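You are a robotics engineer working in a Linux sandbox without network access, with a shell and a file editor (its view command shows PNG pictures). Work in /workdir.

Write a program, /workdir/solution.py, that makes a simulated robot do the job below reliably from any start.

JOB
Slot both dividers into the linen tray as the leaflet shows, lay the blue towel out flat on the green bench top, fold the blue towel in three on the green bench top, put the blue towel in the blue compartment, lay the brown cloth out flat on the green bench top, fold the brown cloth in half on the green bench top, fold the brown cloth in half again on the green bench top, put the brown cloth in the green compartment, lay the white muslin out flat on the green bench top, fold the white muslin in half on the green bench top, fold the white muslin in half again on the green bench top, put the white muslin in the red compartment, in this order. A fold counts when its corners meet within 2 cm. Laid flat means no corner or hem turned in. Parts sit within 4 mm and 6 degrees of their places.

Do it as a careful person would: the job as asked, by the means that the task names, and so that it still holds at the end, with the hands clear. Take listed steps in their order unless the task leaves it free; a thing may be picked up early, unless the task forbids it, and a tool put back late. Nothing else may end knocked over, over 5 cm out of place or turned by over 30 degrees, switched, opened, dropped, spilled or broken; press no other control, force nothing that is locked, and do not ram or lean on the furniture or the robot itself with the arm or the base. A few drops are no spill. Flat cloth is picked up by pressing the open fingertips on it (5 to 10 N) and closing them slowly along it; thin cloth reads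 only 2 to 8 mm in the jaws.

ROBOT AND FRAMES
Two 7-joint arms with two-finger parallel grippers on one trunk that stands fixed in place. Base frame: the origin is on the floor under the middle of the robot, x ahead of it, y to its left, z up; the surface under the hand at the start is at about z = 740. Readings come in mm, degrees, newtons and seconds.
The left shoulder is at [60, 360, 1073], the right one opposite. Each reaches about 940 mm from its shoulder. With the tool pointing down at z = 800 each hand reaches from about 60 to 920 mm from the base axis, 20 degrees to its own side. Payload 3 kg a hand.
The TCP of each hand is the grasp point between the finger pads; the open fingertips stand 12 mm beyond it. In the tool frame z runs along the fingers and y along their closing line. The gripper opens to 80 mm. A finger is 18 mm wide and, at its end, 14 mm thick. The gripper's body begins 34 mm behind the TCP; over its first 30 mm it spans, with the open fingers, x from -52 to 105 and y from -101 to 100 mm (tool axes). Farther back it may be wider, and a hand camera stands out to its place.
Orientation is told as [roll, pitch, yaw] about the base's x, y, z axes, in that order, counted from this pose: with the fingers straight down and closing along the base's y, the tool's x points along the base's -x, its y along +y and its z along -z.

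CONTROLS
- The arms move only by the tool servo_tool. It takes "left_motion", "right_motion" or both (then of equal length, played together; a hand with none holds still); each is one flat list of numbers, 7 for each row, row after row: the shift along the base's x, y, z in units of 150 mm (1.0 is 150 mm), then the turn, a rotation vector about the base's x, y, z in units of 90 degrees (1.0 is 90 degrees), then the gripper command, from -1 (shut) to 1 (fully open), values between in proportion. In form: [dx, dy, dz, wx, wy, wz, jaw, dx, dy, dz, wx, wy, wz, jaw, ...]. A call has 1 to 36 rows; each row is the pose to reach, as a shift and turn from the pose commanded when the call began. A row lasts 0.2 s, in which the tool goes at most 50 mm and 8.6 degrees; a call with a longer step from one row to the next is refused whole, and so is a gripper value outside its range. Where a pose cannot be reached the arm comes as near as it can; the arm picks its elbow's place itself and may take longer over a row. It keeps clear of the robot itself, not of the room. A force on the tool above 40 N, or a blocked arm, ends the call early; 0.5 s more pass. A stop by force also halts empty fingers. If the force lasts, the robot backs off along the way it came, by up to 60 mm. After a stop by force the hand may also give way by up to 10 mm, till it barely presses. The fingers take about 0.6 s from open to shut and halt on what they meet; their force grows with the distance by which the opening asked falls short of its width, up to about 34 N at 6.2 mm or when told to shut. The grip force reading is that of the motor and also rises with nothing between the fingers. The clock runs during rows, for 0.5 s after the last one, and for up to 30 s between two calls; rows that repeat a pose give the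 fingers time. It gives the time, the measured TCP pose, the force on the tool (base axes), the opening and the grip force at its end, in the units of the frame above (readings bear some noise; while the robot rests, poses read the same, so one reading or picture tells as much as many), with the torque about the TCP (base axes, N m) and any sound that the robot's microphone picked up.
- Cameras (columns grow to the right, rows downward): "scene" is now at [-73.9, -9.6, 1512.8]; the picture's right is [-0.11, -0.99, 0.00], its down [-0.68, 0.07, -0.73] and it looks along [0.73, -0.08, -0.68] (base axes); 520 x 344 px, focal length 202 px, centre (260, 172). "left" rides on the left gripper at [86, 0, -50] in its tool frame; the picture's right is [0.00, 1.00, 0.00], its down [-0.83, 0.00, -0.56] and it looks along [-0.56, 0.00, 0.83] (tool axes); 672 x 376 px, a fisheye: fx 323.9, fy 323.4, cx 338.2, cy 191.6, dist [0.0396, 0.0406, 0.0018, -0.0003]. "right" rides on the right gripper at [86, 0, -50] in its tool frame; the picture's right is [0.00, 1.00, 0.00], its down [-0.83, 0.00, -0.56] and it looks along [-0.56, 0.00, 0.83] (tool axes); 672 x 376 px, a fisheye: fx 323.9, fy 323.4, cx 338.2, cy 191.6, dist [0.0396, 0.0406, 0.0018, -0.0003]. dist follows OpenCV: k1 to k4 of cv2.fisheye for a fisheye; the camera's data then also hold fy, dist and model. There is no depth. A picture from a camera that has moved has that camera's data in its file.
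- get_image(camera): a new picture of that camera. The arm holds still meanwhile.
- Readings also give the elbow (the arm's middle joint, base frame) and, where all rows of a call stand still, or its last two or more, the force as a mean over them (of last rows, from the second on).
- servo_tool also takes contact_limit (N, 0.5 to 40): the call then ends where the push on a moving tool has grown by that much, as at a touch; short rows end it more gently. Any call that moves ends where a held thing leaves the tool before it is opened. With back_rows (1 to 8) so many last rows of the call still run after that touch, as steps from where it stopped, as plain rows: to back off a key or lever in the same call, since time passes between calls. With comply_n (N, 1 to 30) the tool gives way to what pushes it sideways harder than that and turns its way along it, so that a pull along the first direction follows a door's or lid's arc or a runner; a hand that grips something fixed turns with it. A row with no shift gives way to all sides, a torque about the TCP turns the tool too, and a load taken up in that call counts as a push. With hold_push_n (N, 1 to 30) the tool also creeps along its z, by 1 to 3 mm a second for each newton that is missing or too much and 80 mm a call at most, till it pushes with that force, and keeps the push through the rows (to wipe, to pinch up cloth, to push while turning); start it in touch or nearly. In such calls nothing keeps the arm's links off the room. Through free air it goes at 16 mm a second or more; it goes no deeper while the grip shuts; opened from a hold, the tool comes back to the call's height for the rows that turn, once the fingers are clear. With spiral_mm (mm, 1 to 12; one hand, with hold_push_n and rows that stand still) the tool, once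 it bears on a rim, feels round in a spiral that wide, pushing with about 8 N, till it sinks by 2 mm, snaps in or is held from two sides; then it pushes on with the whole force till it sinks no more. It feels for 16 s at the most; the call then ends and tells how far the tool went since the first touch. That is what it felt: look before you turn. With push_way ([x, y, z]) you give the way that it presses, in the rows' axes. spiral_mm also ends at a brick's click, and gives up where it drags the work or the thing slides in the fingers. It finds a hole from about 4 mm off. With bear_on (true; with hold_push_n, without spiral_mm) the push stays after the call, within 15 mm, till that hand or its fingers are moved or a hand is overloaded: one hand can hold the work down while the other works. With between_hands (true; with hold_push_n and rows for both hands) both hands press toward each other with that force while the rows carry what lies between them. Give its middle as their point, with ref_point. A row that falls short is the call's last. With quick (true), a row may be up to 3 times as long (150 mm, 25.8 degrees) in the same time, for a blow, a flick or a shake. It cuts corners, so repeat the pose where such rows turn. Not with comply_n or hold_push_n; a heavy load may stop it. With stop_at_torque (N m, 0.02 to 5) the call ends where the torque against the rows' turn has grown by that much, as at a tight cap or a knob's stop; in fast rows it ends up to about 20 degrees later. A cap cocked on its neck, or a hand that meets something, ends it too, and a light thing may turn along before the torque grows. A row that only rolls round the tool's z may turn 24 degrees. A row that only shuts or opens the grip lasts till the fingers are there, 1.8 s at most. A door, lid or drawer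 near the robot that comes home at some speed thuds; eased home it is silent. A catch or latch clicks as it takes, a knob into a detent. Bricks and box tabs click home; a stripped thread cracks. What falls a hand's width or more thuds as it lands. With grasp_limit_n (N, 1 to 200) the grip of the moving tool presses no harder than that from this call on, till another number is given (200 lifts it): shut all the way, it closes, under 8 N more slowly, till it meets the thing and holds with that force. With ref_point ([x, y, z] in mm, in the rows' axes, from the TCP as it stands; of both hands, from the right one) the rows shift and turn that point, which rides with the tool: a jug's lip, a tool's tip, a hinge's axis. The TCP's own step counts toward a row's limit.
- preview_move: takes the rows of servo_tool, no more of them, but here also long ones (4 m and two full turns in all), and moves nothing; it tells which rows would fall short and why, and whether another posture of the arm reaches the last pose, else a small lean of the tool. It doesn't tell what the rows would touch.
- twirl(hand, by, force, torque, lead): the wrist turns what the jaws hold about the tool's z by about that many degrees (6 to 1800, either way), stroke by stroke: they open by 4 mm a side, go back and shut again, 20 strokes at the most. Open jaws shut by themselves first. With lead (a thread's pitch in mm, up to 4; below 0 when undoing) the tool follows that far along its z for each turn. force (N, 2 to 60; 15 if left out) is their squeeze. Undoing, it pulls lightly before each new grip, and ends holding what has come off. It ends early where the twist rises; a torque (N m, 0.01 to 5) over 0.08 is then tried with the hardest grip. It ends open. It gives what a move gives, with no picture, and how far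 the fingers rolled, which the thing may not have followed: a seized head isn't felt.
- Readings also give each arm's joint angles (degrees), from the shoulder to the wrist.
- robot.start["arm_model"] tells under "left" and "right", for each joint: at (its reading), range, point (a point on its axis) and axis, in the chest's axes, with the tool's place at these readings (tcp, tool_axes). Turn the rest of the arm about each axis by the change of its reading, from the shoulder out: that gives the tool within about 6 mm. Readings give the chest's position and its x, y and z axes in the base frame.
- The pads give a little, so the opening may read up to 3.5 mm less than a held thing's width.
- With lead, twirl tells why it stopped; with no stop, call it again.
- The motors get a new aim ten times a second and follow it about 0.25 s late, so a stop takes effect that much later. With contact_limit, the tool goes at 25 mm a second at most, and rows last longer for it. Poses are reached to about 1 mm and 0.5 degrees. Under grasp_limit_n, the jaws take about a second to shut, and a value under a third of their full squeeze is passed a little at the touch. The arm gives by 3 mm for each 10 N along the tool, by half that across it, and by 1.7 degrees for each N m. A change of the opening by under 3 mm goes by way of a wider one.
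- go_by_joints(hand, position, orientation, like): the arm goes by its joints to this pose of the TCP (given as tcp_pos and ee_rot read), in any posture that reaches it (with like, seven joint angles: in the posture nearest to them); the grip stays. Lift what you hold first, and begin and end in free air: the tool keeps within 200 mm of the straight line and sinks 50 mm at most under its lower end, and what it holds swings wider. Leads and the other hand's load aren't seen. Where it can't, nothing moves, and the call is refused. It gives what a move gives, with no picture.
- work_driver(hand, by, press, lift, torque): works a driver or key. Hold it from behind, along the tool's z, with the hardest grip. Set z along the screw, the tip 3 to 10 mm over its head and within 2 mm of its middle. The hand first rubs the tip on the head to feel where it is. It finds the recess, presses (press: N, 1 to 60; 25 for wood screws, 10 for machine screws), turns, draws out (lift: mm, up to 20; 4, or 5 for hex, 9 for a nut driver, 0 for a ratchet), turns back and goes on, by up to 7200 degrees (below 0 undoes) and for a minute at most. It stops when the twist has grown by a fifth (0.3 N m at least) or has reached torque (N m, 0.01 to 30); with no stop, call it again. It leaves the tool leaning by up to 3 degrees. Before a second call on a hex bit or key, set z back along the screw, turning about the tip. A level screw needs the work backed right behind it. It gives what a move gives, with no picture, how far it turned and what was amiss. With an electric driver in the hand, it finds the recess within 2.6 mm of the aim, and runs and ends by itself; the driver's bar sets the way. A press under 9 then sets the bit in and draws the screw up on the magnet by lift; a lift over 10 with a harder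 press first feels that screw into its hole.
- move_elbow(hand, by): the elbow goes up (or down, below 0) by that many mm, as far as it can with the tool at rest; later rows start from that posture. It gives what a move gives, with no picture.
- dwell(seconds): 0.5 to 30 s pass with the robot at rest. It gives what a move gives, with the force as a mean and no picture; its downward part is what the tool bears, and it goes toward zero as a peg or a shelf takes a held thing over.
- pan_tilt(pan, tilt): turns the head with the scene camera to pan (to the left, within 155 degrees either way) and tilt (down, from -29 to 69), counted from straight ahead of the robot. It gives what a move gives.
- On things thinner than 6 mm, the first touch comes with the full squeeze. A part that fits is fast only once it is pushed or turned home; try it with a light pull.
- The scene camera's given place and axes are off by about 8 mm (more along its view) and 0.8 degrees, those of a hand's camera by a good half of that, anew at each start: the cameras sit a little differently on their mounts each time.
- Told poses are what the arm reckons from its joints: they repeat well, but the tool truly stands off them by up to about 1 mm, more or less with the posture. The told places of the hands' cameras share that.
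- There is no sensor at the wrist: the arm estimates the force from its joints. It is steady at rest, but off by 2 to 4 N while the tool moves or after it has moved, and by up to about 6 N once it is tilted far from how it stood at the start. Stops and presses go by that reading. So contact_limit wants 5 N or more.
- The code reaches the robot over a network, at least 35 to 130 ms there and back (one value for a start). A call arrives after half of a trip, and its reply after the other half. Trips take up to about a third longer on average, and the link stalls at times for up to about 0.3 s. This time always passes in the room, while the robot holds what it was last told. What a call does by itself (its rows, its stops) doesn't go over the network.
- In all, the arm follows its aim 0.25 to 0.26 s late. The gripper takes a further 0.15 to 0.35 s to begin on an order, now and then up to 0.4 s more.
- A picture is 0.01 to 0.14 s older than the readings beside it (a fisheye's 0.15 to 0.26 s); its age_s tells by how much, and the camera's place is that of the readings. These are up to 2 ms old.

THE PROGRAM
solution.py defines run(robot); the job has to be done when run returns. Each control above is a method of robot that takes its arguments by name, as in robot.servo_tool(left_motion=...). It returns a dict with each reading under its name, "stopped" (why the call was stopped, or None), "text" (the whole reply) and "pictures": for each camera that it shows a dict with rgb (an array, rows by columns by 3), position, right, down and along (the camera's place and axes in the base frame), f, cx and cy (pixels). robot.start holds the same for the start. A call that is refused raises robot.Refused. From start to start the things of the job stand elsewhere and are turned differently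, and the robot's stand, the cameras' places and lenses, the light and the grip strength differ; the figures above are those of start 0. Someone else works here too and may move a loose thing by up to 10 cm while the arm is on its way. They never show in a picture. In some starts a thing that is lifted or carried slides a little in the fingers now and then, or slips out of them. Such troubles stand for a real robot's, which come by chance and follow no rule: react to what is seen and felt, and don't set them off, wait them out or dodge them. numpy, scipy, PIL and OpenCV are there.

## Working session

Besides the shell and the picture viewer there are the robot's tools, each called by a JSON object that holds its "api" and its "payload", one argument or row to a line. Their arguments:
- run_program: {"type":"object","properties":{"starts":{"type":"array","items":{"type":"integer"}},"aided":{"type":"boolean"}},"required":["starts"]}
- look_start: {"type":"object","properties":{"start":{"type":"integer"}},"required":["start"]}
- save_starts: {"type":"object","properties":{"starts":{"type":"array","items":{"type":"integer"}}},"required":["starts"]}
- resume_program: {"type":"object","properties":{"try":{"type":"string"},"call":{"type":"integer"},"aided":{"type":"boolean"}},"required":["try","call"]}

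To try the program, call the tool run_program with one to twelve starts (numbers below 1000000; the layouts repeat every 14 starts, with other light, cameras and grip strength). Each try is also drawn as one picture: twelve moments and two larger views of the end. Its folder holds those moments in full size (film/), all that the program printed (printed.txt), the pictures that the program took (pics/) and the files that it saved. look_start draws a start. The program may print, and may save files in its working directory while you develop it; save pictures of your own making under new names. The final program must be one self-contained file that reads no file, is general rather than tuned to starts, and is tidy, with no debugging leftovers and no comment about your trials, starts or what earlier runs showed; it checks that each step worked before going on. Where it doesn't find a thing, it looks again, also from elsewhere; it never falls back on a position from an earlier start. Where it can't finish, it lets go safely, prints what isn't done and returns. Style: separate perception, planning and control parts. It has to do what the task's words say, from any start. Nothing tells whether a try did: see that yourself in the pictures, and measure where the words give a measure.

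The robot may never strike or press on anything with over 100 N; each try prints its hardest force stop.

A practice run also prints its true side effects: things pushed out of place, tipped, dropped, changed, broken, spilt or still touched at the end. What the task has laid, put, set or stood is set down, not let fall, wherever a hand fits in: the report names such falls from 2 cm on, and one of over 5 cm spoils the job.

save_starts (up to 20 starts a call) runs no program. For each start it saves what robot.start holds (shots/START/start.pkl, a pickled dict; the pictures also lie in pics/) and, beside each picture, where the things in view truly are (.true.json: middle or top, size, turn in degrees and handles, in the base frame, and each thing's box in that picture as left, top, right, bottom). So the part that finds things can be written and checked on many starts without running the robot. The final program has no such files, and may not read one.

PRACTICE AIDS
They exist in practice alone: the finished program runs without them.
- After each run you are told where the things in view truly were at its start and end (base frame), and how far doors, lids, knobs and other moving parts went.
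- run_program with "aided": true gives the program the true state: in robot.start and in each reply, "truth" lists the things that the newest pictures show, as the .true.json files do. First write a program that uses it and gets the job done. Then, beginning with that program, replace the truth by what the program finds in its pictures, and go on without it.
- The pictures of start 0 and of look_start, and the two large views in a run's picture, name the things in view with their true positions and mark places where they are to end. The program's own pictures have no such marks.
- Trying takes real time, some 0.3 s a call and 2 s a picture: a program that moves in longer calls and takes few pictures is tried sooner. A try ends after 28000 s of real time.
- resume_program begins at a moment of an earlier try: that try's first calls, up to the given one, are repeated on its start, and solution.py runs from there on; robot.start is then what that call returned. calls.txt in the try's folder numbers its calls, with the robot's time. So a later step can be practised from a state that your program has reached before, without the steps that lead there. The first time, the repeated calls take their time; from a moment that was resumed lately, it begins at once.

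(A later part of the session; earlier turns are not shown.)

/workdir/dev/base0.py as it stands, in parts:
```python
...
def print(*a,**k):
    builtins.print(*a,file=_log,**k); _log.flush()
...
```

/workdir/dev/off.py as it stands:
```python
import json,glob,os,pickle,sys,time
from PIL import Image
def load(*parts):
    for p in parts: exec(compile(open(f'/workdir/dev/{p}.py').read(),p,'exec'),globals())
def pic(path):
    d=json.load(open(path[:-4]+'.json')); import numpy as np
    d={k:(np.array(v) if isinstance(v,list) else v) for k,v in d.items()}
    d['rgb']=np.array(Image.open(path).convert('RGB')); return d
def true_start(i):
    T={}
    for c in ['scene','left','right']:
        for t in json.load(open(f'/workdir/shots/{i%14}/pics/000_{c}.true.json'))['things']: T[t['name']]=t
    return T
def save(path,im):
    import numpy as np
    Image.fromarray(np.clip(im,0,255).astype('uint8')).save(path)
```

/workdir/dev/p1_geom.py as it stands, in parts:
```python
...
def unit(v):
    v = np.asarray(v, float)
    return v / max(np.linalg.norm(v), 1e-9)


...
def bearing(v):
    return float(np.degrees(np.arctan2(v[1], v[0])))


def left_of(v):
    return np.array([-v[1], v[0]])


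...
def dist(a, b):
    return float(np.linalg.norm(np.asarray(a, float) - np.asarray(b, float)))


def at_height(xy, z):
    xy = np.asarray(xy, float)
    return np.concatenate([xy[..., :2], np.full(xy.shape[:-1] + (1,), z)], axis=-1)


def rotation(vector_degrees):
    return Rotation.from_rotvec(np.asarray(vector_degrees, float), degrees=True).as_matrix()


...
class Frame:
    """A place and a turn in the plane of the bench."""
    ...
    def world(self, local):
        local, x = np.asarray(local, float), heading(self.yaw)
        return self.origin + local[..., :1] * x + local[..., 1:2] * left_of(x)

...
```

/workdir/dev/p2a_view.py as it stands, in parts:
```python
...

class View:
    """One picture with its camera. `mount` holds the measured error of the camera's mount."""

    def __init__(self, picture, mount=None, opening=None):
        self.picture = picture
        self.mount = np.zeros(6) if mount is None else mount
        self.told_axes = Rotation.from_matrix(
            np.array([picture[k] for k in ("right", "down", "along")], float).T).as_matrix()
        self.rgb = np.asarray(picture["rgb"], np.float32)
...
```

View /workdir/v/a.png

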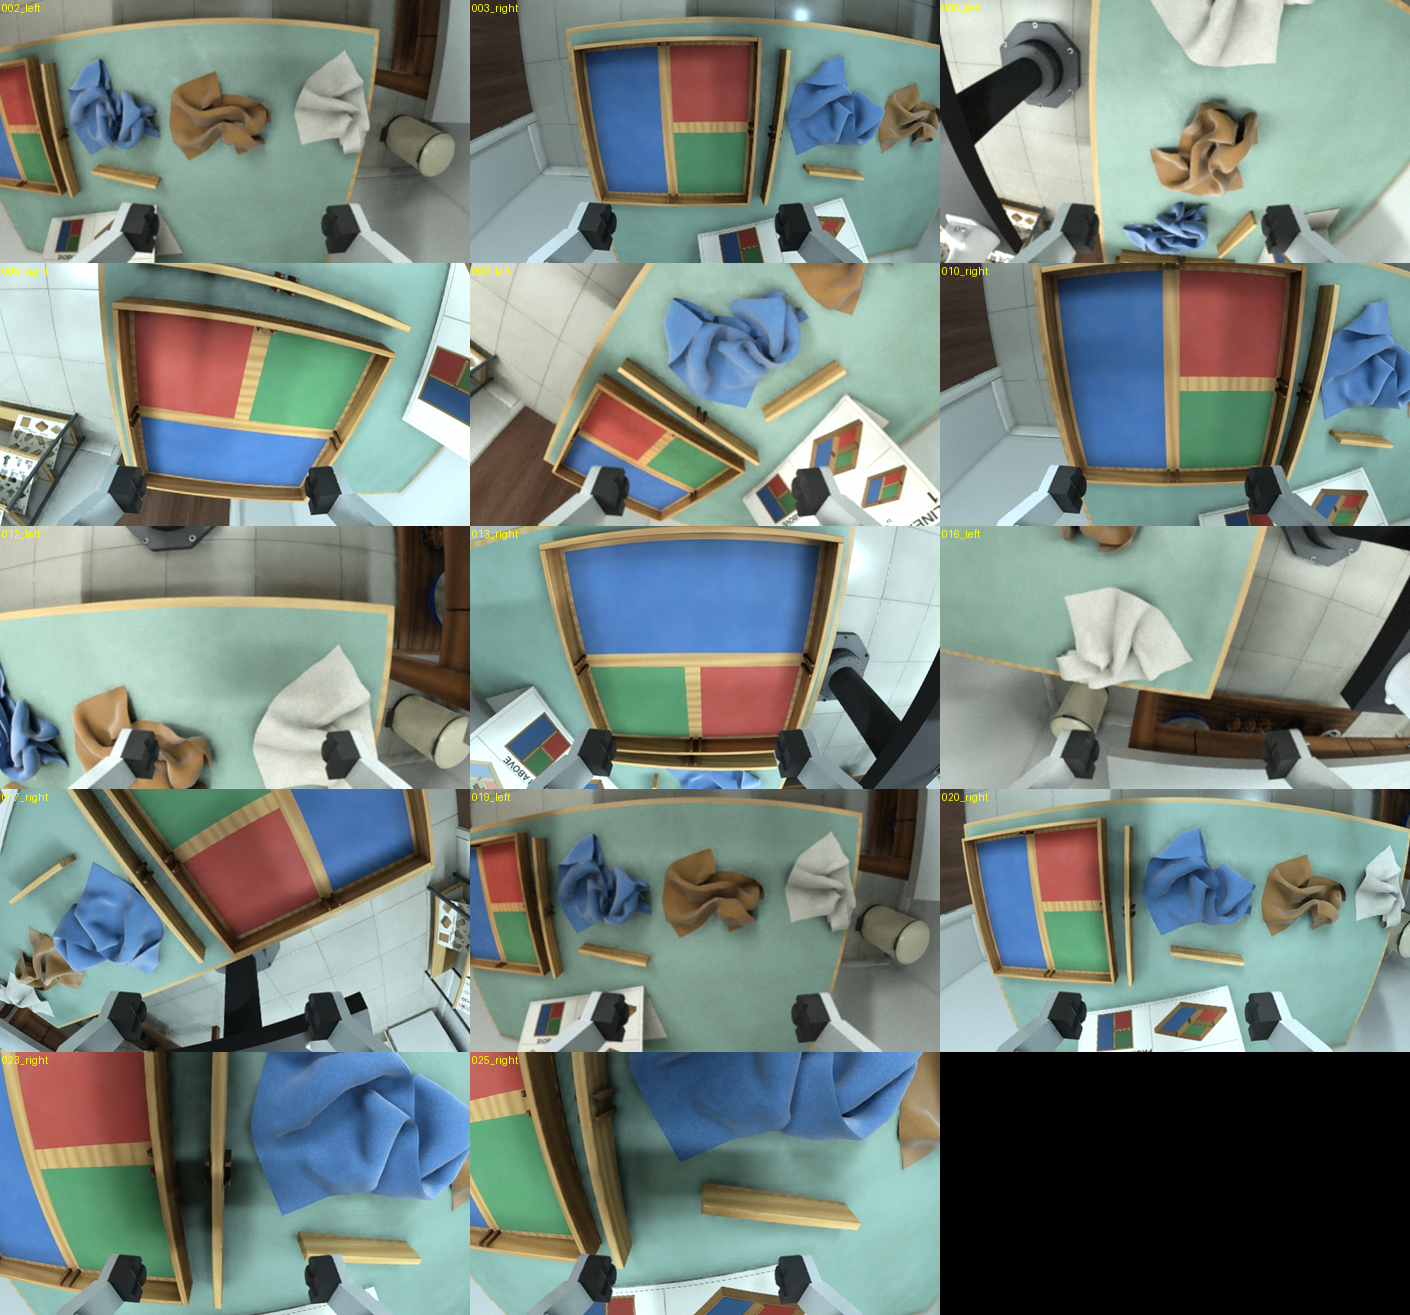

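```bash
cd /workdir && python3 - <<'EOF'
s=open('dev/p2a_view.py').read()
i=s.index('class View:'); head=s[:i]
body='''# Colours as log(red/green), log(blue/green), counted from the green of the bench top.
TINT = {"bench": (0.0, 0.0), "wood": (0.40, -0.34), "red patch": (0.92, -0.05),
        "green patch": (-0.26, -0.28), "blue patch": (-0.21, 0.45),
        "blue": (-0.17, 0.41), "brown": (0.43, -0.33), "white": (0.17, 0.04)}


class Camera:
    """What has been learnt of a camera: the error of its mount and its colour cast."""

    def __init__(self):
        self.mount = np.zeros(6)
        self.bench_chroma = np.zeros(2)

    def learn_cast(self, view):
        self.bench_chroma = np.zeros(2)
        rgb, shown = view.sample(Grid(550, 1000, -450, 450, 4.0).points(NOMINAL_BENCH_Z))
        tints, commonest = view.tint(rgb[shown]), np.array([-0.19, -0.10])
        for radius in (0.2, 0.12, 0.08, 0.06):
            near = np.linalg.norm(tints - commonest, axis=1) < radius
            if near.sum() > 50:
                commonest = np.median(tints[near], axis=0)
        self.bench_chroma = commonest


class View:
    """One picture, and the mapping between it and the room."""

    def __init__(self, picture, camera, opening=None):
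        self.picture, self.camera = picture, camera
        self.told_axes = Rotation.from_matrix(
            np.array([picture[k] for k in ("right", "down", "along")], float).T).as_matrix()
        self.rgb = np.asarray(picture["rgb"], np.float32)
        self.free = self._outside_fingers(opening)

    @property
    def position(self):
        return self.picture["position"] + self.told_axes @ self.camera.mount[:3]

    def _pixels(self, in_camera):
        p = self.picture
        radius = np.maximum(np.hypot(in_camera[..., 0], in_camera[..., 1]), 1e-9)
        angle = np.minimum(np.arctan2(radius, in_camera[..., 2]), 1.5)
        if p.get("model") == "fisheye":
            bent = angle * np.polyval(list(p["dist"])[::-1] + [1.0], angle ** 2)
        else:
            bent = np.tan(angle)
        focal = np.array([p["f"], p.get("fy", p["f"])])
        return in_camera[..., :2] * (bent / radius)[..., None] * focal + [p["cx"], p["cy"]]

    def project(self, points):
        axes = self.told_axes @ rotation(self.camera.mount[3:])
        return self._pixels((points - self.position) @ axes) - 0.5

    def _outside_fingers(self, opening):
        free = np.ones(self.rgb.shape[:2], np.uint8)
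        if opening is not None:
            camera_axes = np.array([[0, 1, 0], [-0.83, 0, -0.56], [-0.56, 0, 0.83]]).T
            for side in (-1, 1):
                box = [(x, side * (opening / 2 + y), z) for x in (-16, 16)
                       for y, z in ((-8, 16), (22, 16), (42, -36), (-8, -36))]
                outline = self._pixels((np.array(box) - CAMERA_IN_TOOL) @ camera_axes)
                cv2.fillConvexPoly(free, cv2.convexHull(outline.astype(np.int32)), 0)
        free[[0, -1], :] = free[:, [0, -1]] = 0
        return free

    def sample(self, points):
        """Colours at a 2-D array of points in the room, and which of them the picture shows."""
        x, y = np.moveaxis(self.project(points).astype(np.float32), -1, 0)
        return (cv2.remap(self.rgb, x, y, cv2.INTER_LINEAR),
                cv2.remap(self.free, x, y, cv2.INTER_NEAREST) > 0)

    def tint(self, rgb):
        """Colour ratios, which are much the same in light and in shade."""
        log = np.log(rgb + 4.0)
        return log[..., ::2] - log[..., 1:2] - self.camera.bench_chroma

    def coloured(self, points, name, tolerance):
        rgb, shown = self.sample(points)
        tints = self.tint(cv2.blur(rgb, (3, 3)))
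        return shown & (np.linalg.norm(tints - TINT[name], axis=-1) < tolerance)


class Grid:
    """A level raster: rows run along x, columns along y."""

    def __init__(self, x0, x1, y0, y1, step):
        self.first, self.step = np.array([x0, y0], float), step
        self.xy = np.stack(np.meshgrid(np.arange(x0, x1, step), np.arange(y0, y1, step),
                                       indexing="ij"), axis=-1).astype(float)

    @classmethod
    def around(cls, xy, half, step):
        return cls(xy[0] - half, xy[0] + half, xy[1] - half, xy[1] + half, step)

    def points(self, z):
        return at_height(self.xy, z)

    def at(self, raster, xy):
        cell = np.moveaxis((np.asarray(xy) - self.first) / self.step, -1, 0)
        return ndimage.map_coordinates(raster.astype(np.float32), cell, order=1)


def blobs(mask, least=1):
    """The connected parts of a mask, largest first."""
    count, labels, stats, _ = cv2.connectedComponentsWithStats(mask.astype(np.uint8))
    order = 1 + np.argsort(-stats[1:count, cv2.CC_STAT_AREA])
    return [labels == i for i in order if stats[i, cv2.CC_STAT_AREA] >= least]


def opened(mask, size):
    disc = cv2.getStructuringElement(cv2.MORPH_ELLIPSE, (size, size))
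    return cv2.morphologyEx(mask.astype(np.uint8), cv2.MORPH_OPEN, disc) > 0


def find_edges(view, points, outward, inside, outside, search):
    """Look along `outward` from each point for the step between two colours.

    Gives which points have such a step, and the pixels of those steps.
    """
    pixel = np.median(np.linalg.norm(points - view.position, axis=1)) / view.picture["f"]
    offsets = np.arange(-search - 3 * pixel, search + 3 * pixel, pixel / 4)
    lines = points[:, None] + offsets[:, None] * outward[:, None]
    rgb, shown = view.sample(lines)
    change = np.subtract(TINT[outside], TINT[inside])
    share = (view.tint(rgb) - TINT[inside]) @ change / (change @ change)
    slope = ndimage.gaussian_filter1d(np.clip(share, -0.2, 1.2), 4, axis=1, order=1)
    rows = np.arange(len(points))
    peak = 10 + np.argmax(slope[:, 10:-10], axis=1)
    before, after = rgb[rows, peak - 10], rgb[rows, peak + 10]
    found = (shown[rows, peak - 10] & shown[rows, peak + 10]
             & (np.linalg.norm(view.tint(before) - TINT[inside], axis=1) < 0.22)
             & (np.linalg.norm(view.tint(after) - TINT[outside], axis=1) < 0.35))
    across = rgb[rows[:, None], peak[:, None] + np.arange(-10, 11)] - before[:, None]
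    step = after - before
    mixed = np.einsum("nkc,nc->nk", across, step) / (np.sum(step ** 2, axis=1)[:, None] + 1e-6)
    where = offsets[peak] + (0.5 - mixed).sum(axis=1) * pixel / 4
    found &= np.abs(where - offsets[peak]) < 1.5 * pixel
    return found, view.project(points + where[:, None] * outward)[found]


def along_edges(edges, spacing):
    """Points on (start, end) edges with their normals, which point to the edge's right."""
    points, normals = [], []
    for start, end in np.asarray(edges, float):
        count = max(int(dist(start, end) / spacing), 2)
        points += list(start + np.linspace(0.06, 0.94, count)[:, None] * (end - start))
        normals += [-left_of(unit(end - start))] * count
    return np.array(points), np.array(normals)


def box_edges(x0, x1, y0, y1):
    corners = [(x0, y0), (x1, y0), (x1, y1), (x0, y1)]
    return list(zip(corners, corners[1:] + corners[:1]))


class EdgeMatch:
    """Points of a model's edges, paired with the edges that one view shows."""

    def __init__(self, view, frame, z, local, normals, inside, outside, search):
        self.view, self.local, self.pixels, self.normals = view, local[:0], None, None
        if len(local) == 0:
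            return
        points = at_height(frame.world(local), z)
        outward = at_height(frame.world(normals) - frame.origin, 0.0)
        found, self.pixels = find_edges(view, points, outward, inside, outside, search)
        tangent = view.project(points + np.cross(UP, outward)) - view.project(points)
        tangent = tangent[found] / np.linalg.norm(tangent[found], axis=1, keepdims=True)
        self.local, self.normals = local[found], tangent[:, ::-1] * [1, -1]

    def errors(self, frame, z):
        if len(self.local) == 0:
            return np.zeros(0)
        pixels = self.view.project(at_height(frame.world(self.local), z))
        return np.sum((pixels - self.pixels) * self.normals, axis=1)


def robust_fit(errors, start):
    return least_squares(errors, start, loss="cauchy", f_scale=0.4, diff_step=None, max_nfev=30).x
'''
open('dev/p2a_view.py','w').write(head+body)
EOF
cat > dev/p2b_tray.py <<'EOF'


# The tray's frame: x runs from the red compartment to the green one, the blue one lies at -y.
PATCHES = {"red patch": (-PATCH_FAR, -PATCH_NEAR, PATCH_NEAR, PATCH_FAR),
           "green patch": (PATCH_NEAR, PATCH_FAR, PATCH_NEAR, PATCH_FAR),
           "blue patch": (-PATCH_FAR, PATCH_FAR, -PATCH_FAR, -PATCH_NEAR)}


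def spot_tray(view, bench_z):
    """The tray's rough frame from two neighbouring floor patches, or None."""
    grid = Grid(400, 1200, -1000, 700, 4.0)
    points = grid.points(bench_z + TRAY_FLOOR)
    middles = {}
    for name, (x0, x1, y0, y1) in PATCHES.items():
        least = 0.4 * (x1 - x0) * (y1 - y0) / grid.step ** 2
        parts = blobs(opened(view.coloured(points, name, 0.2), 3), least)
        middles[name] = [grid.xy[part].mean(axis=0) for part in parts]
    for other, direction in (("green patch", 0.0), ("blue patch", -63.4)):
        apart = COMPARTMENT_MIDDLE * (2.0 if other == "green patch" else np.sqrt(5.0))
        for red, middle in itertools.product(middles["red patch"], middles[other]):
            if abs(dist(red, middle) - apart) < 30:
                turned = Frame(red, bearing(middle - red) - direction)
                return Frame(turned.world([COMPARTMENT_MIDDLE, -COMPARTMENT_MIDDLE]), turned.yaw)
    return None


def match_tray(view, tray, bench_z, search):
    eye = tray.local(view.position)
    wall_share = (TRAY_HEIGHT - TRAY_FLOOR) / (view.position[2] - bench_z - TRAY_FLOOR)
    matches = []
    for name, box in PATCHES.items():
        local, normals = along_edges(box_edges(*box), 9.0)
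        beyond = local + 2.0 * normals
        clear = np.abs(beyond + wall_share * (eye - beyond)).max(axis=1) < TRAY_INNER_HALF
        matches.append(EdgeMatch(view, tray, bench_z + TRAY_FLOOR, local[clear], normals[clear],
                                 name, "wood", search))
    return matches


def spot_bench(view, bench_z):
    """The frame at the near left corner of the green top, x pointing away; or None."""
    grid = Grid(350, 950, -500, 900, 3.0)
    parts = blobs(opened(view.coloured(grid.points(bench_z), "bench", 0.085), 3), 4000)
    if not parts:
        return None
    green = grid.xy[parts[0]]

    def corner(yaw):
        local = Frame(np.zeros(2), yaw).local(green)
        near, left = np.percentile(local[:, 0], 0.2), np.percentile(local[:, 1], 99.9)
        return np.sum(local[:, 0] < near + 15), Frame(Frame(np.zeros(2), yaw).world([near, left]), yaw)

    return max(map(corner, np.arange(-20, 20.1, 0.5)), key=lambda c: c[0])[1]


def match_bench(view, bench, bench_z, search):
    local, normals = along_edges([((0, 0), (0, -1100)), ((550, 0), (0, 0))], 12.0)
    near = np.linalg.norm(bench.world(local) - view.position[:2], axis=1) < 550
    return [EdgeMatch(view, bench, bench_z, local[near], normals[near], "bench", "wood", search)]


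def calibrate(views, cameras, tray, bench, bench_z):
    """Fit the cameras' mounts, the tray, the bench and its height to the edges in many views.

    The mounts are written into `cameras`. Also gives the median error in pixels.
    """
    mount_spread = np.tile([4.0, 4.0, 4.0, 0.45, 0.45, 0.45], len(cameras))

    def unpack(p):
        for i, camera in enumerate(cameras):
            camera.mount = p[7 + 6 * i:13 + 6 * i]
        return Frame(p[0:2], p[2]), Frame(p[3:5], p[5]), p[6]

    def errors(p):
        tray, bench, z = unpack(p)
        return np.concatenate([m.errors(tray, z + TRAY_FLOOR) for m in on_tray]
                              + [m.errors(bench, z) for m in on_bench]
                              + [0.3 * p[7:] / mount_spread])

    p = np.concatenate([tray.origin, [tray.yaw], bench.origin, [bench.yaw, bench_z]]
                       + [camera.mount for camera in cameras])
    for search in (20.0, 8.0, 3.0):
        tray, bench, bench_z = unpack(p)
        on_tray = [m for view in views for m in match_tray(view, tray, bench_z, search)]
        on_bench = [m for view in views for m in match_bench(view, bench, bench_z, search)]
        p = robust_fit(errors, p, search / 8)
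    return (*unpack(p), float(np.median(np.abs(errors(p)))))
EOF
python3 - <<'EOF'
s=open('/workdir/dev/p2a_view.py').read()
i=s.index('def robust_fit')
s=s[:i]+'''def robust_fit(errors, start, scale):
    return least_squares(errors, start, loss="cauchy", f_scale=scale, max_nfev=25).x
'''
open('/workdir/dev/p2a_view.py','w').write(s)
EOF
cat > dev/t_cal.py <<'EOF'
exec(open('/workdir/dev/off.py').read()); load('p0_head','p1_geom','p2a_view','p2b_tray')
np.set_printoptions(precision=2,suppress=True,linewidth=200)
def calib(run,sel=None):
    cams={h:Camera() for h in HANDS}; V={}
    for h in HANDS:
        V[h]=[View(pic(f),cams[h],80) for f in sorted(glob.glob(f'{run}/pics/*_{h}.png'))[1:]]
        cams[h].learn_cast(V[h][0])
    tray=spot_tray(V['right'][0],740); bench=spot_bench(V['left'][0],740)
    views=[V[h][k] for h in HANDS for k in (sel[h] if sel else range(6))]
    t0=time.time(); r=calibrate(views,list(cams.values()),tray,bench,740)
    return cams,V,tray,bench,r,time.time()-t0
if __name__=='__main__':
  for i in (0,1,3,8,12,13):
    for sel in (None,dict(left=[0,2,4],right=[0,1,3,4])):
        cams,V,t,b,(tray,bench,z,e),dt=calib(f'runs/008_start{i}',sel)
        T=true_start(i); tc=np.array([755.5,T['red compartment']['top'][1]-91.5])
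        print(i,'rough',t.origin-tc,round(t.yaw,1),b.origin.round(),b.yaw,'| tray',tray.origin-tc,'%.2f'%tray.yaw,'bench',bench.origin,'%.2f z%.2f e%.2f %.0fs'%(bench.yaw,z,e,dt),'\n      ',cams['left'].mount,cams['right'].mount)
    # per-edge residual in mm
    out={}
    for v in V['right'][:6]:
        for name,m in zip(PATCHES,match_tray(v,tray,z,3)):
            er=m.errors(tray,z+6)
            for l,e in zip(m.local,er):
                k=('x',round(l[0])) if min(abs(abs(l[0])-PATCH_FAR),abs(abs(l[0])-PATCH_NEAR))<1e-6 else ('y',round(l[1]))
                out.setdefault((name[0],)+k,[]).append(e)
    print('      ',' '.join(f'{k[0]}{k[1]}{k[2]}:{np.median(v):.2f}' for k,v in sorted(out.items())))
EOF
python3 dev/t_cal.py
```

```text
0 rough [-5.96 -1.4 ] 0.0 [542. 386.] -0.5 | tray [ 1.84 -1.2 ] -0.19 bench [539.96 392.99] -0.10 z740.24 e0.41 2s 
       [-0.51  0.9  -2.4  -0.45  0.35 -0.11] [ 2.91  5.79 -6.91 -0.19 -0.14  0.2 ]
0 rough [-5.96 -1.4 ] 0.0 [542. 386.] -0.5 | tray [ 0.83 -2.32] -0.26 bench [539.61 393.93] -0.17 z742.15 e0.37 1s 
       [-1.04  4.56 -6.31 -0.14  0.39 -0.03] [  7.15   0.17 -10.22  -0.72  -0.51   0.07]
       bx-174:-0.01 bx174:-0.27 by-174:-0.13 by-9:-2.20 gx9:-1.75 gx174:-0.12 gy9:-1.67 gy174:-0.42 rx-174:0.48 rx-9:-2.82 ry9:-1.77 ry174:-0.37
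1 rough [-2.06 -6.94] 0.1 [546. 493.] -0.5 | tray [ 0.13 -2.56] -0.16 bench [538.91 495.07] -0.11 z739.95 e0.48 2s 
       [-2.33 -3.45 -4.17 -0.44 -0.03 -0.3 ] [ 6.94 -4.67 -8.95 -0.93  0.02  0.37]
1 rough [-2.06 -6.94] 0.1 [546. 493.] -0.5 | tray [-0.34 -1.32] -0.42 bench [542.1  490.72] -0.36 z744.68 e0.36 2s 
       [-2.74 -2.48 -4.44 -0.55 -0.22 -0.17] [  9.45  -4.35 -14.49  -1.01  -0.25   0.47]
       bx-174:0.16 bx174:0.05 by-174:-0.07 by-9:-1.70 gx9:-1.77 gx174:-0.07 gy9:-2.04 gy174:-0.05 rx-174:0.12 rx-9:-2.71 ry9:-1.23 ry174:-0.31
3 rough [6.56 2.83] 0.1 [542. 385.] 0.0 | tray [ 2.16 -0.9 ] 0.03 bench [537.17 395.41] 0.08 z734.64 e0.39 2s 
       [ 4.02  2.6   1.46  0.18 -0.08 -0.13] [ 1.56 -4.62 -7.56 -0.22 -0.29  0.17]
3 rough [6.56 2.83] 0.1 [542. 385.] 0.0 | tray [ 1.71 -3.13] 0.03 bench [536.71 395.52] 0.06 z736.87 e0.34 1s 
       [ 5.24  4.27 -1.73  0.3  -0.21 -0.17] [  3.89  -9.55 -11.66  -0.82  -0.52   0.03]
       bx-174:-0.05 bx174:-0.09 by-174:-0.47 by-9:-0.89 gx9:-1.62 gx174:-0.00 gy9:-1.55 gy174:0.14 rx-174:0.35 rx-9:-2.34 ry9:-2.53 ry174:0.40
8 rough [-2.27  0.75] 0.2 [551. 391.] 0.0 | tray [ 1.31 -4.52] -0.01 bench [537.66 396.72] -0.04 z735.57 e0.36 2s 
       [ 0.24 -6.72 -4.57  0.12 -0.18 -0.03] [-6.44 -2.01  3.1  -0.08  0.09  0.07]
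8 rough [-2.27  0.75] 0.2 [551. 391.] 0.0 | tray [ 0.92 -7.33] -0.03 bench [537.41 396.24] -0.05 z739.09 e0.26 1s 
       [ 2.05 -5.91 -7.88  0.14 -0.34 -0.16] [-1.96 -6.42 -2.08 -0.76 -0.38 -0.2 ]
       bx-174:-0.04 bx174:0.08 by-174:-0.28 by-9:-0.18 gx9:-2.16 gx174:-0.05 gy9:-0.55 gy174:0.07 rx-174:-0.04 rx-9:-2.50 ry9:-2.27 ry174:0.44
12 rough [ 1.83 -0.84] 1.2 [531. 346.] 0.5 | tray [2.08 0.55] -0.16 bench [537.19 345.01] 0.10 z736.74 e0.36 2s 
       [-0.46 -3.48 12.55 -0.5  -0.24 -0.  ] [ 0.18  0.16 -3.5  -0.08  0.25  0.56]
12 rough [ 1.83 -0.84] 1.2 [531. 346.] 0.5 | tray [2.52 0.66] 0.09 bench [536.21 345.9 ] 0.13 z734.44 e0.26 1s 
       [-0.67 -3.35 12.4  -0.37 -0.18 -0.04] [-0.85 -0.62 -1.15 -0.01  0.34  0.35]
       bx-174:-0.02 bx174:-1.03 by-174:0.08 by-9:-3.10 gx9:-2.37 gx174:-0.95 gy9:-0.25 gy174:-1.07 rx-174:-0.00 rx-9:-2.64 ry9:-0.88 ry174:-0.63
13 rough [6.39 1.39] 0.2 [545. 388.] 0.0 | tray [ 1.2  -1.07] -0.13 bench [538.46 398.51] -0.03 z736.26 e0.39 2s 
       [ 2.56 -2.41 -5.29 -0.39 -0.02 -0.1 ] [-5.16 -7.21 11.01  0.15  0.01  0.47]
13 rough [6.39 1.39] 0.2 [545. 388.] 0.0 | tray [ 1.09 -4.26] -0.20 bench [538.14 398.34] -0.06 z740.67 e0.34 1s 
       [  2.86  -0.07 -10.79  -0.36  -0.03  -0.06] [ -2.08 -10.98   5.53  -0.37  -0.38   0.23]
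       bx-174:0.01 bx174:0.03 by-174:-0.09 by-9:-1.88 gx9:-1.96 gx174:0.05 gy9:-1.78 gy174:-0.22 rx-174:0.44 rx-9:-2.66 ry9:-1.37 ry174:-0.28
```

```bash
cd /workdir; ls; ls dev runs; wc -l dev/*.py
```

```text
dev
pics
runs
shots
solution.py
start0
v
dev:
base0.py
mont.py
off.py
p0_head.py
p1_geom.py
p2a_view.py
p2b_tray.py
t_cal.py
t_col.py

runs:
002_start0
003_start0
003_start3
003_start6
004_start0
004_start3
004_start6
005_start0
005_start1
005_start2
005_start3
005_start4
005_start5
005_start6
005_start7
006_start2
006_start7
007_start1
007_start3
007_start5
007_start7
008_start0
008_start1
008_start12
008_start13
008_start3
008_start8
   86 dev/base0.py
   13 dev/mont.py
   16 dev/off.py
   32 dev/p0_head.py
   57 dev/p1_geom.py
  184 dev/p2a_view.py
   87 dev/p2b_tray.py
   26 dev/t_cal.py
   22 dev/t_col.py
  523 total
```

```bash
cd /workdir/dev; cat p0_head.py p1_geom.py p2a_view.py p2b_tray.py
```

```text
"""Fit the dividers into the linen tray, then spread, fold and stow three cloths.

Lengths are in mm, angles in degrees, forces in N; places are in the robot's base frame.
The file has four parts: geometry, perception, planning and control. The job follows them.
"""
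import itertools
from dataclasses import dataclass

import cv2
import numpy as np
from scipy import ndimage
from scipy.optimize import least_squares
from scipy.spatial.transform import Rotation

HANDS = ("left", "right")

# The robot
SHOULDER = {"left": np.array([60.0, 360.0, 1073.0]), "right": np.array([60.0, -360.0, 1073.0])}
WRIST_REACH = 714.0
WRIST_BEHIND_TCP, WRIST_ASIDE = 207.0, 88.0
FINGERTIP = 12.0
CAMERA_IN_TOOL = np.array([86.0, 0.0, -50.0])
FULLY_OPEN = 80.0
NOMINAL_BENCH_Z = 740.0

# The tray and its dividers
TRAY_HALF, TRAY_INNER_HALF = 186.0, 178.0
TRAY_FLOOR, TRAY_HEIGHT = 6.0, 40.0
PATCH_NEAR, PATCH_FAR = 9.0, 174.0
COMPARTMENT_MIDDLE = 91.5
DIVIDER_THICKNESS, DIVIDER_HEIGHT = 10.0, 42.0
BENCH_TRIM = 14.0


# ----------------------------------------------------------------------------------------------
# Geometry
# ----------------------------------------------------------------------------------------------

UP = np.array([0.0, 0.0, 1.0])
FINGERS_DOWN = np.diag([-1.0, 1.0, -1.0])


def unit(v):
    v = np.asarray(v, float)
    return v / max(np.linalg.norm(v), 1e-9)


def heading(degrees):
    return np.array([np.cos(np.radians(degrees)), np.sin(np.radians(degrees))])


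def bearing(v):
    return float(np.degrees(np.arctan2(v[1], v[0])))


def left_of(v):
    return np.array([-v[1], v[0]])


def wrap(angle, period=360.0):
    return (angle + period / 2) % period - period / 2


def dist(a, b):
    return float(np.linalg.norm(np.asarray(a, float) - np.asarray(b, float)))


def at_height(xy, z):
    xy = np.asarray(xy, float)
    return np.concatenate([xy[..., :2], np.full(xy.shape[:-1] + (1,), z)], axis=-1)


def rotation(vector_degrees):
    return Rotation.from_rotvec(np.asarray(vector_degrees, float), degrees=True).as_matrix()


@dataclass
class Frame:
    """A place and a turn in the plane of the bench."""
    origin: np.ndarray
    yaw: float

    def world(self, local):
        local, x = np.asarray(local, float), heading(self.yaw)
        return self.origin + local[..., :1] * x + local[..., 1:2] * left_of(x)

    def local(self, world):
        x = heading(self.yaw)
        return (np.asarray(world, float)[..., :2] - self.origin) @ np.array([x, left_of(x)]).T


# ----------------------------------------------------------------------------------------------
# Perception
# ----------------------------------------------------------------------------------------------

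# Colours as log(red/green), log(blue/green), counted from the green of the bench top.
TINT = {"bench": (0.0, 0.0), "wood": (0.40, -0.34), "red patch": (0.92, -0.05),
        "green patch": (-0.26, -0.28), "blue patch": (-0.21, 0.45),
        "blue": (-0.17, 0.41), "brown": (0.43, -0.33), "white": (0.17, 0.04)}


class Camera:
    """What has been learnt of a camera: the error of its mount and its colour cast."""

    def __init__(self):
        self.mount = np.zeros(6)
        self.bench_chroma = np.zeros(2)

    def learn_cast(self, view):
        self.bench_chroma = np.zeros(2)
        rgb, shown = view.sample(Grid(550, 1000, -450, 450, 4.0).points(NOMINAL_BENCH_Z))
        tints, commonest = view.tint(rgb[shown]), np.array([-0.19, -0.10])
        for radius in (0.2, 0.12, 0.08, 0.06):
            near = np.linalg.norm(tints - commonest, axis=1) < radius
            if near.sum() > 50:
                commonest = np.median(tints[near], axis=0)
        self.bench_chroma = commonest


class View:
    """One picture, and the mapping between it and the room."""

    def __init__(self, picture, camera, opening=None):
        self.picture, self.camera = picture, camera
        self.told_axes = Rotation.from_matrix(
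            np.array([picture[k] for k in ("right", "down", "along")], float).T).as_matrix()
        self.rgb = np.asarray(picture["rgb"], np.float32)
        self.free = self._outside_fingers(opening)

    @property
    def position(self):
        return self.picture["position"] + self.told_axes @ self.camera.mount[:3]

    def _pixels(self, in_camera):
        p = self.picture
        radius = np.maximum(np.hypot(in_camera[..., 0], in_camera[..., 1]), 1e-9)
        angle = np.minimum(np.arctan2(radius, in_camera[..., 2]), 1.5)
        if p.get("model") == "fisheye":
            bent = angle * np.polyval(list(p["dist"])[::-1] + [1.0], angle ** 2)
        else:
            bent = np.tan(angle)
        focal = np.array([p["f"], p.get("fy", p["f"])])
        return in_camera[..., :2] * (bent / radius)[..., None] * focal + [p["cx"], p["cy"]]

    def project(self, points):
        axes = self.told_axes @ rotation(self.camera.mount[3:])
        return self._pixels((points - self.position) @ axes) - 0.5

    def _outside_fingers(self, opening):
        free = np.ones(self.rgb.shape[:2], np.uint8)
        if opening is not None:
            camera_axes = np.array([[0, 1, 0], [-0.83, 0, -0.56], [-0.56, 0, 0.83]]).T
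            for side in (-1, 1):
                box = [(x, side * (opening / 2 + y), z) for x in (-16, 16)
                       for y, z in ((-8, 16), (22, 16), (42, -36), (-8, -36))]
                outline = self._pixels((np.array(box) - CAMERA_IN_TOOL) @ camera_axes)
                cv2.fillConvexPoly(free, cv2.convexHull(outline.astype(np.int32)), 0)
        free[[0, -1], :] = free[:, [0, -1]] = 0
        return free

    def sample(self, points):
        """Colours at a 2-D array of points in the room, and which of them the picture shows."""
        x, y = np.moveaxis(self.project(points).astype(np.float32), -1, 0)
        return (cv2.remap(self.rgb, x, y, cv2.INTER_LINEAR),
                cv2.remap(self.free, x, y, cv2.INTER_NEAREST) > 0)

    def tint(self, rgb):
        """Colour ratios, which are much the same in light and in shade."""
        log = np.log(rgb + 4.0)
        return log[..., ::2] - log[..., 1:2] - self.camera.bench_chroma

    def coloured(self, points, name, tolerance):
        rgb, shown = self.sample(points)
        tints = self.tint(cv2.blur(rgb, (3, 3)))
        return shown & (np.linalg.norm(tints - TINT[name], axis=-1) < tolerance)


class Grid:
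    """A level raster: rows run along x, columns along y."""

    def __init__(self, x0, x1, y0, y1, step):
        self.first, self.step = np.array([x0, y0], float), step
        self.xy = np.stack(np.meshgrid(np.arange(x0, x1, step), np.arange(y0, y1, step),
                                       indexing="ij"), axis=-1).astype(float)

    @classmethod
    def around(cls, xy, half, step):
        return cls(xy[0] - half, xy[0] + half, xy[1] - half, xy[1] + half, step)

    def points(self, z):
        return at_height(self.xy, z)

    def at(self, raster, xy):
        cell = np.moveaxis((np.asarray(xy) - self.first) / self.step, -1, 0)
        return ndimage.map_coordinates(raster.astype(np.float32), cell, order=1)


def blobs(mask, least=1):
    """The connected parts of a mask, largest first."""
    count, labels, stats, _ = cv2.connectedComponentsWithStats(mask.astype(np.uint8))
    order = 1 + np.argsort(-stats[1:count, cv2.CC_STAT_AREA])
    return [labels == i for i in order if stats[i, cv2.CC_STAT_AREA] >= least]


def opened(mask, size):
    disc = cv2.getStructuringElement(cv2.MORPH_ELLIPSE, (size, size))
    return cv2.morphologyEx(mask.astype(np.uint8), cv2.MORPH_OPEN, disc) > 0


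def find_edges(view, points, outward, inside, outside, search):
    """Look along `outward` from each point for the step between two colours.

    Gives which points have such a step, and the pixels of those steps.
    """
    pixel = np.median(np.linalg.norm(points - view.position, axis=1)) / view.picture["f"]
    offsets = np.arange(-search - 3 * pixel, search + 3 * pixel, pixel / 4)
    lines = points[:, None] + offsets[:, None] * outward[:, None]
    rgb, shown = view.sample(lines)
    change = np.subtract(TINT[outside], TINT[inside])
    share = (view.tint(rgb) - TINT[inside]) @ change / (change @ change)
    slope = ndimage.gaussian_filter1d(np.clip(share, -0.2, 1.2), 4, axis=1, order=1)
    rows = np.arange(len(points))
    peak = 10 + np.argmax(slope[:, 10:-10], axis=1)
    before, after = rgb[rows, peak - 10], rgb[rows, peak + 10]
    found = (shown[rows, peak - 10] & shown[rows, peak + 10]
             & (np.linalg.norm(view.tint(before) - TINT[inside], axis=1) < 0.22)
             & (np.linalg.norm(view.tint(after) - TINT[outside], axis=1) < 0.35))
    across = rgb[rows[:, None], peak[:, None] + np.arange(-10, 11)] - before[:, None]
    step = after - before
    mixed = np.einsum("nkc,nc->nk", across, step) / (np.sum(step ** 2, axis=1)[:, None] + 1e-6)
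    where = offsets[peak] + (0.5 - mixed).sum(axis=1) * pixel / 4
    found &= np.abs(where - offsets[peak]) < 1.5 * pixel
    return found, view.project(points + where[:, None] * outward)[found]


def along_edges(edges, spacing):
    """Points on (start, end) edges with their normals, which point to the edge's right."""
    points, normals = [], []
    for start, end in np.asarray(edges, float):
        count = max(int(dist(start, end) / spacing), 2)
        points += list(start + np.linspace(0.06, 0.94, count)[:, None] * (end - start))
        normals += [-left_of(unit(end - start))] * count
    return np.array(points), np.array(normals)


def box_edges(x0, x1, y0, y1):
    corners = [(x0, y0), (x1, y0), (x1, y1), (x0, y1)]
    return list(zip(corners, corners[1:] + corners[:1]))


class EdgeMatch:
    """Points of a model's edges, paired with the edges that one view shows."""

    def __init__(self, view, frame, z, local, normals, inside, outside, search):
        self.view, self.local, self.pixels, self.normals = view, local[:0], None, None
        if len(local) == 0:
            return
        points = at_height(frame.world(local), z)
        outward = at_height(frame.world(normals) - frame.origin, 0.0)
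        found, self.pixels = find_edges(view, points, outward, inside, outside, search)
        tangent = view.project(points + np.cross(UP, outward)) - view.project(points)
        tangent = tangent[found] / np.linalg.norm(tangent[found], axis=1, keepdims=True)
        self.local, self.normals = local[found], tangent[:, ::-1] * [1, -1]

    def errors(self, frame, z):
        if len(self.local) == 0:
            return np.zeros(0)
        pixels = self.view.project(at_height(frame.world(self.local), z))
        return np.sum((pixels - self.pixels) * self.normals, axis=1)


def robust_fit(errors, start, scale):
    return least_squares(errors, start, loss="cauchy", f_scale=scale, max_nfev=25).x


# The tray's frame: x runs from the red compartment to the green one, the blue one lies at -y.
PATCHES = {"red patch": (-PATCH_FAR, -PATCH_NEAR, PATCH_NEAR, PATCH_FAR),
           "green patch": (PATCH_NEAR, PATCH_FAR, PATCH_NEAR, PATCH_FAR),
           "blue patch": (-PATCH_FAR, PATCH_FAR, -PATCH_FAR, -PATCH_NEAR)}


def spot_tray(view, bench_z):
    """The tray's rough frame from two neighbouring floor patches, or None."""
    grid = Grid(400, 1200, -1000, 700, 4.0)
    points = grid.points(bench_z + TRAY_FLOOR)
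    middles = {}
    for name, (x0, x1, y0, y1) in PATCHES.items():
        least = 0.4 * (x1 - x0) * (y1 - y0) / grid.step ** 2
        parts = blobs(opened(view.coloured(points, name, 0.2), 3), least)
        middles[name] = [grid.xy[part].mean(axis=0) for part in parts]
    for other, direction in (("green patch", 0.0), ("blue patch", -63.4)):
        apart = COMPARTMENT_MIDDLE * (2.0 if other == "green patch" else np.sqrt(5.0))
        for red, middle in itertools.product(middles["red patch"], middles[other]):
            if abs(dist(red, middle) - apart) < 30:
                turned = Frame(red, bearing(middle - red) - direction)
                return Frame(turned.world([COMPARTMENT_MIDDLE, -COMPARTMENT_MIDDLE]), turned.yaw)
    return None


def match_tray(view, tray, bench_z, search):
    eye = tray.local(view.position)
    wall_share = (TRAY_HEIGHT - TRAY_FLOOR) / (view.position[2] - bench_z - TRAY_FLOOR)
    matches = []
    for name, box in PATCHES.items():
        local, normals = along_edges(box_edges(*box), 9.0)
        beyond = local + 2.0 * normals
        clear = np.abs(beyond + wall_share * (eye - beyond)).max(axis=1) < TRAY_INNER_HALF
        matches.append(EdgeMatch(view, tray, bench_z + TRAY_FLOOR, local[clear], normals[clear],
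                                 name, "wood", search))
    return matches


def spot_bench(view, bench_z):
    """The frame at the near left corner of the green top, x pointing away; or None."""
    grid = Grid(350, 950, -500, 900, 3.0)
    parts = blobs(opened(view.coloured(grid.points(bench_z), "bench", 0.085), 3), 4000)
    if not parts:
        return None
    green = grid.xy[parts[0]]

    def corner(yaw):
        local = Frame(np.zeros(2), yaw).local(green)
        near, left = np.percentile(local[:, 0], 0.2), np.percentile(local[:, 1], 99.9)
        return np.sum(local[:, 0] < near + 15), Frame(Frame(np.zeros(2), yaw).world([near, left]), yaw)

    return max(map(corner, np.arange(-20, 20.1, 0.5)), key=lambda c: c[0])[1]


def match_bench(view, bench, bench_z, search):
    local, normals = along_edges([((0, 0), (0, -1100)), ((550, 0), (0, 0))], 12.0)
    near = np.linalg.norm(bench.world(local) - view.position[:2], axis=1) < 550
    return [EdgeMatch(view, bench, bench_z, local[near], normals[near], "bench", "wood", search)]


def calibrate(views, cameras, tray, bench, bench_z):
    """Fit the cameras' mounts, the tray, the bench and its height to the edges in many views.

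    The mounts are written into `cameras`. Also gives the median error in pixels.
    """
    mount_spread = np.tile([4.0, 4.0, 4.0, 0.45, 0.45, 0.45], len(cameras))

    def unpack(p):
        for i, camera in enumerate(cameras):
            camera.mount = p[7 + 6 * i:13 + 6 * i]
        return Frame(p[0:2], p[2]), Frame(p[3:5], p[5]), p[6]

    def errors(p):
        tray, bench, z = unpack(p)
        return np.concatenate([m.errors(tray, z + TRAY_FLOOR) for m in on_tray]
                              + [m.errors(bench, z) for m in on_bench]
                              + [0.3 * p[7:] / mount_spread])

    p = np.concatenate([tray.origin, [tray.yaw], bench.origin, [bench.yaw, bench_z]]
                       + [camera.mount for camera in cameras])
    for search in (20.0, 8.0, 3.0):
        tray, bench, bench_z = unpack(p)
        on_tray = [m for view in views for m in match_tray(view, tray, bench_z, search)]
        on_bench = [m for view in views for m in match_bench(view, bench, bench_z, search)]
        p = robust_fit(errors, p, search / 8)
    return (*unpack(p), float(np.median(np.abs(errors(p)))))
```

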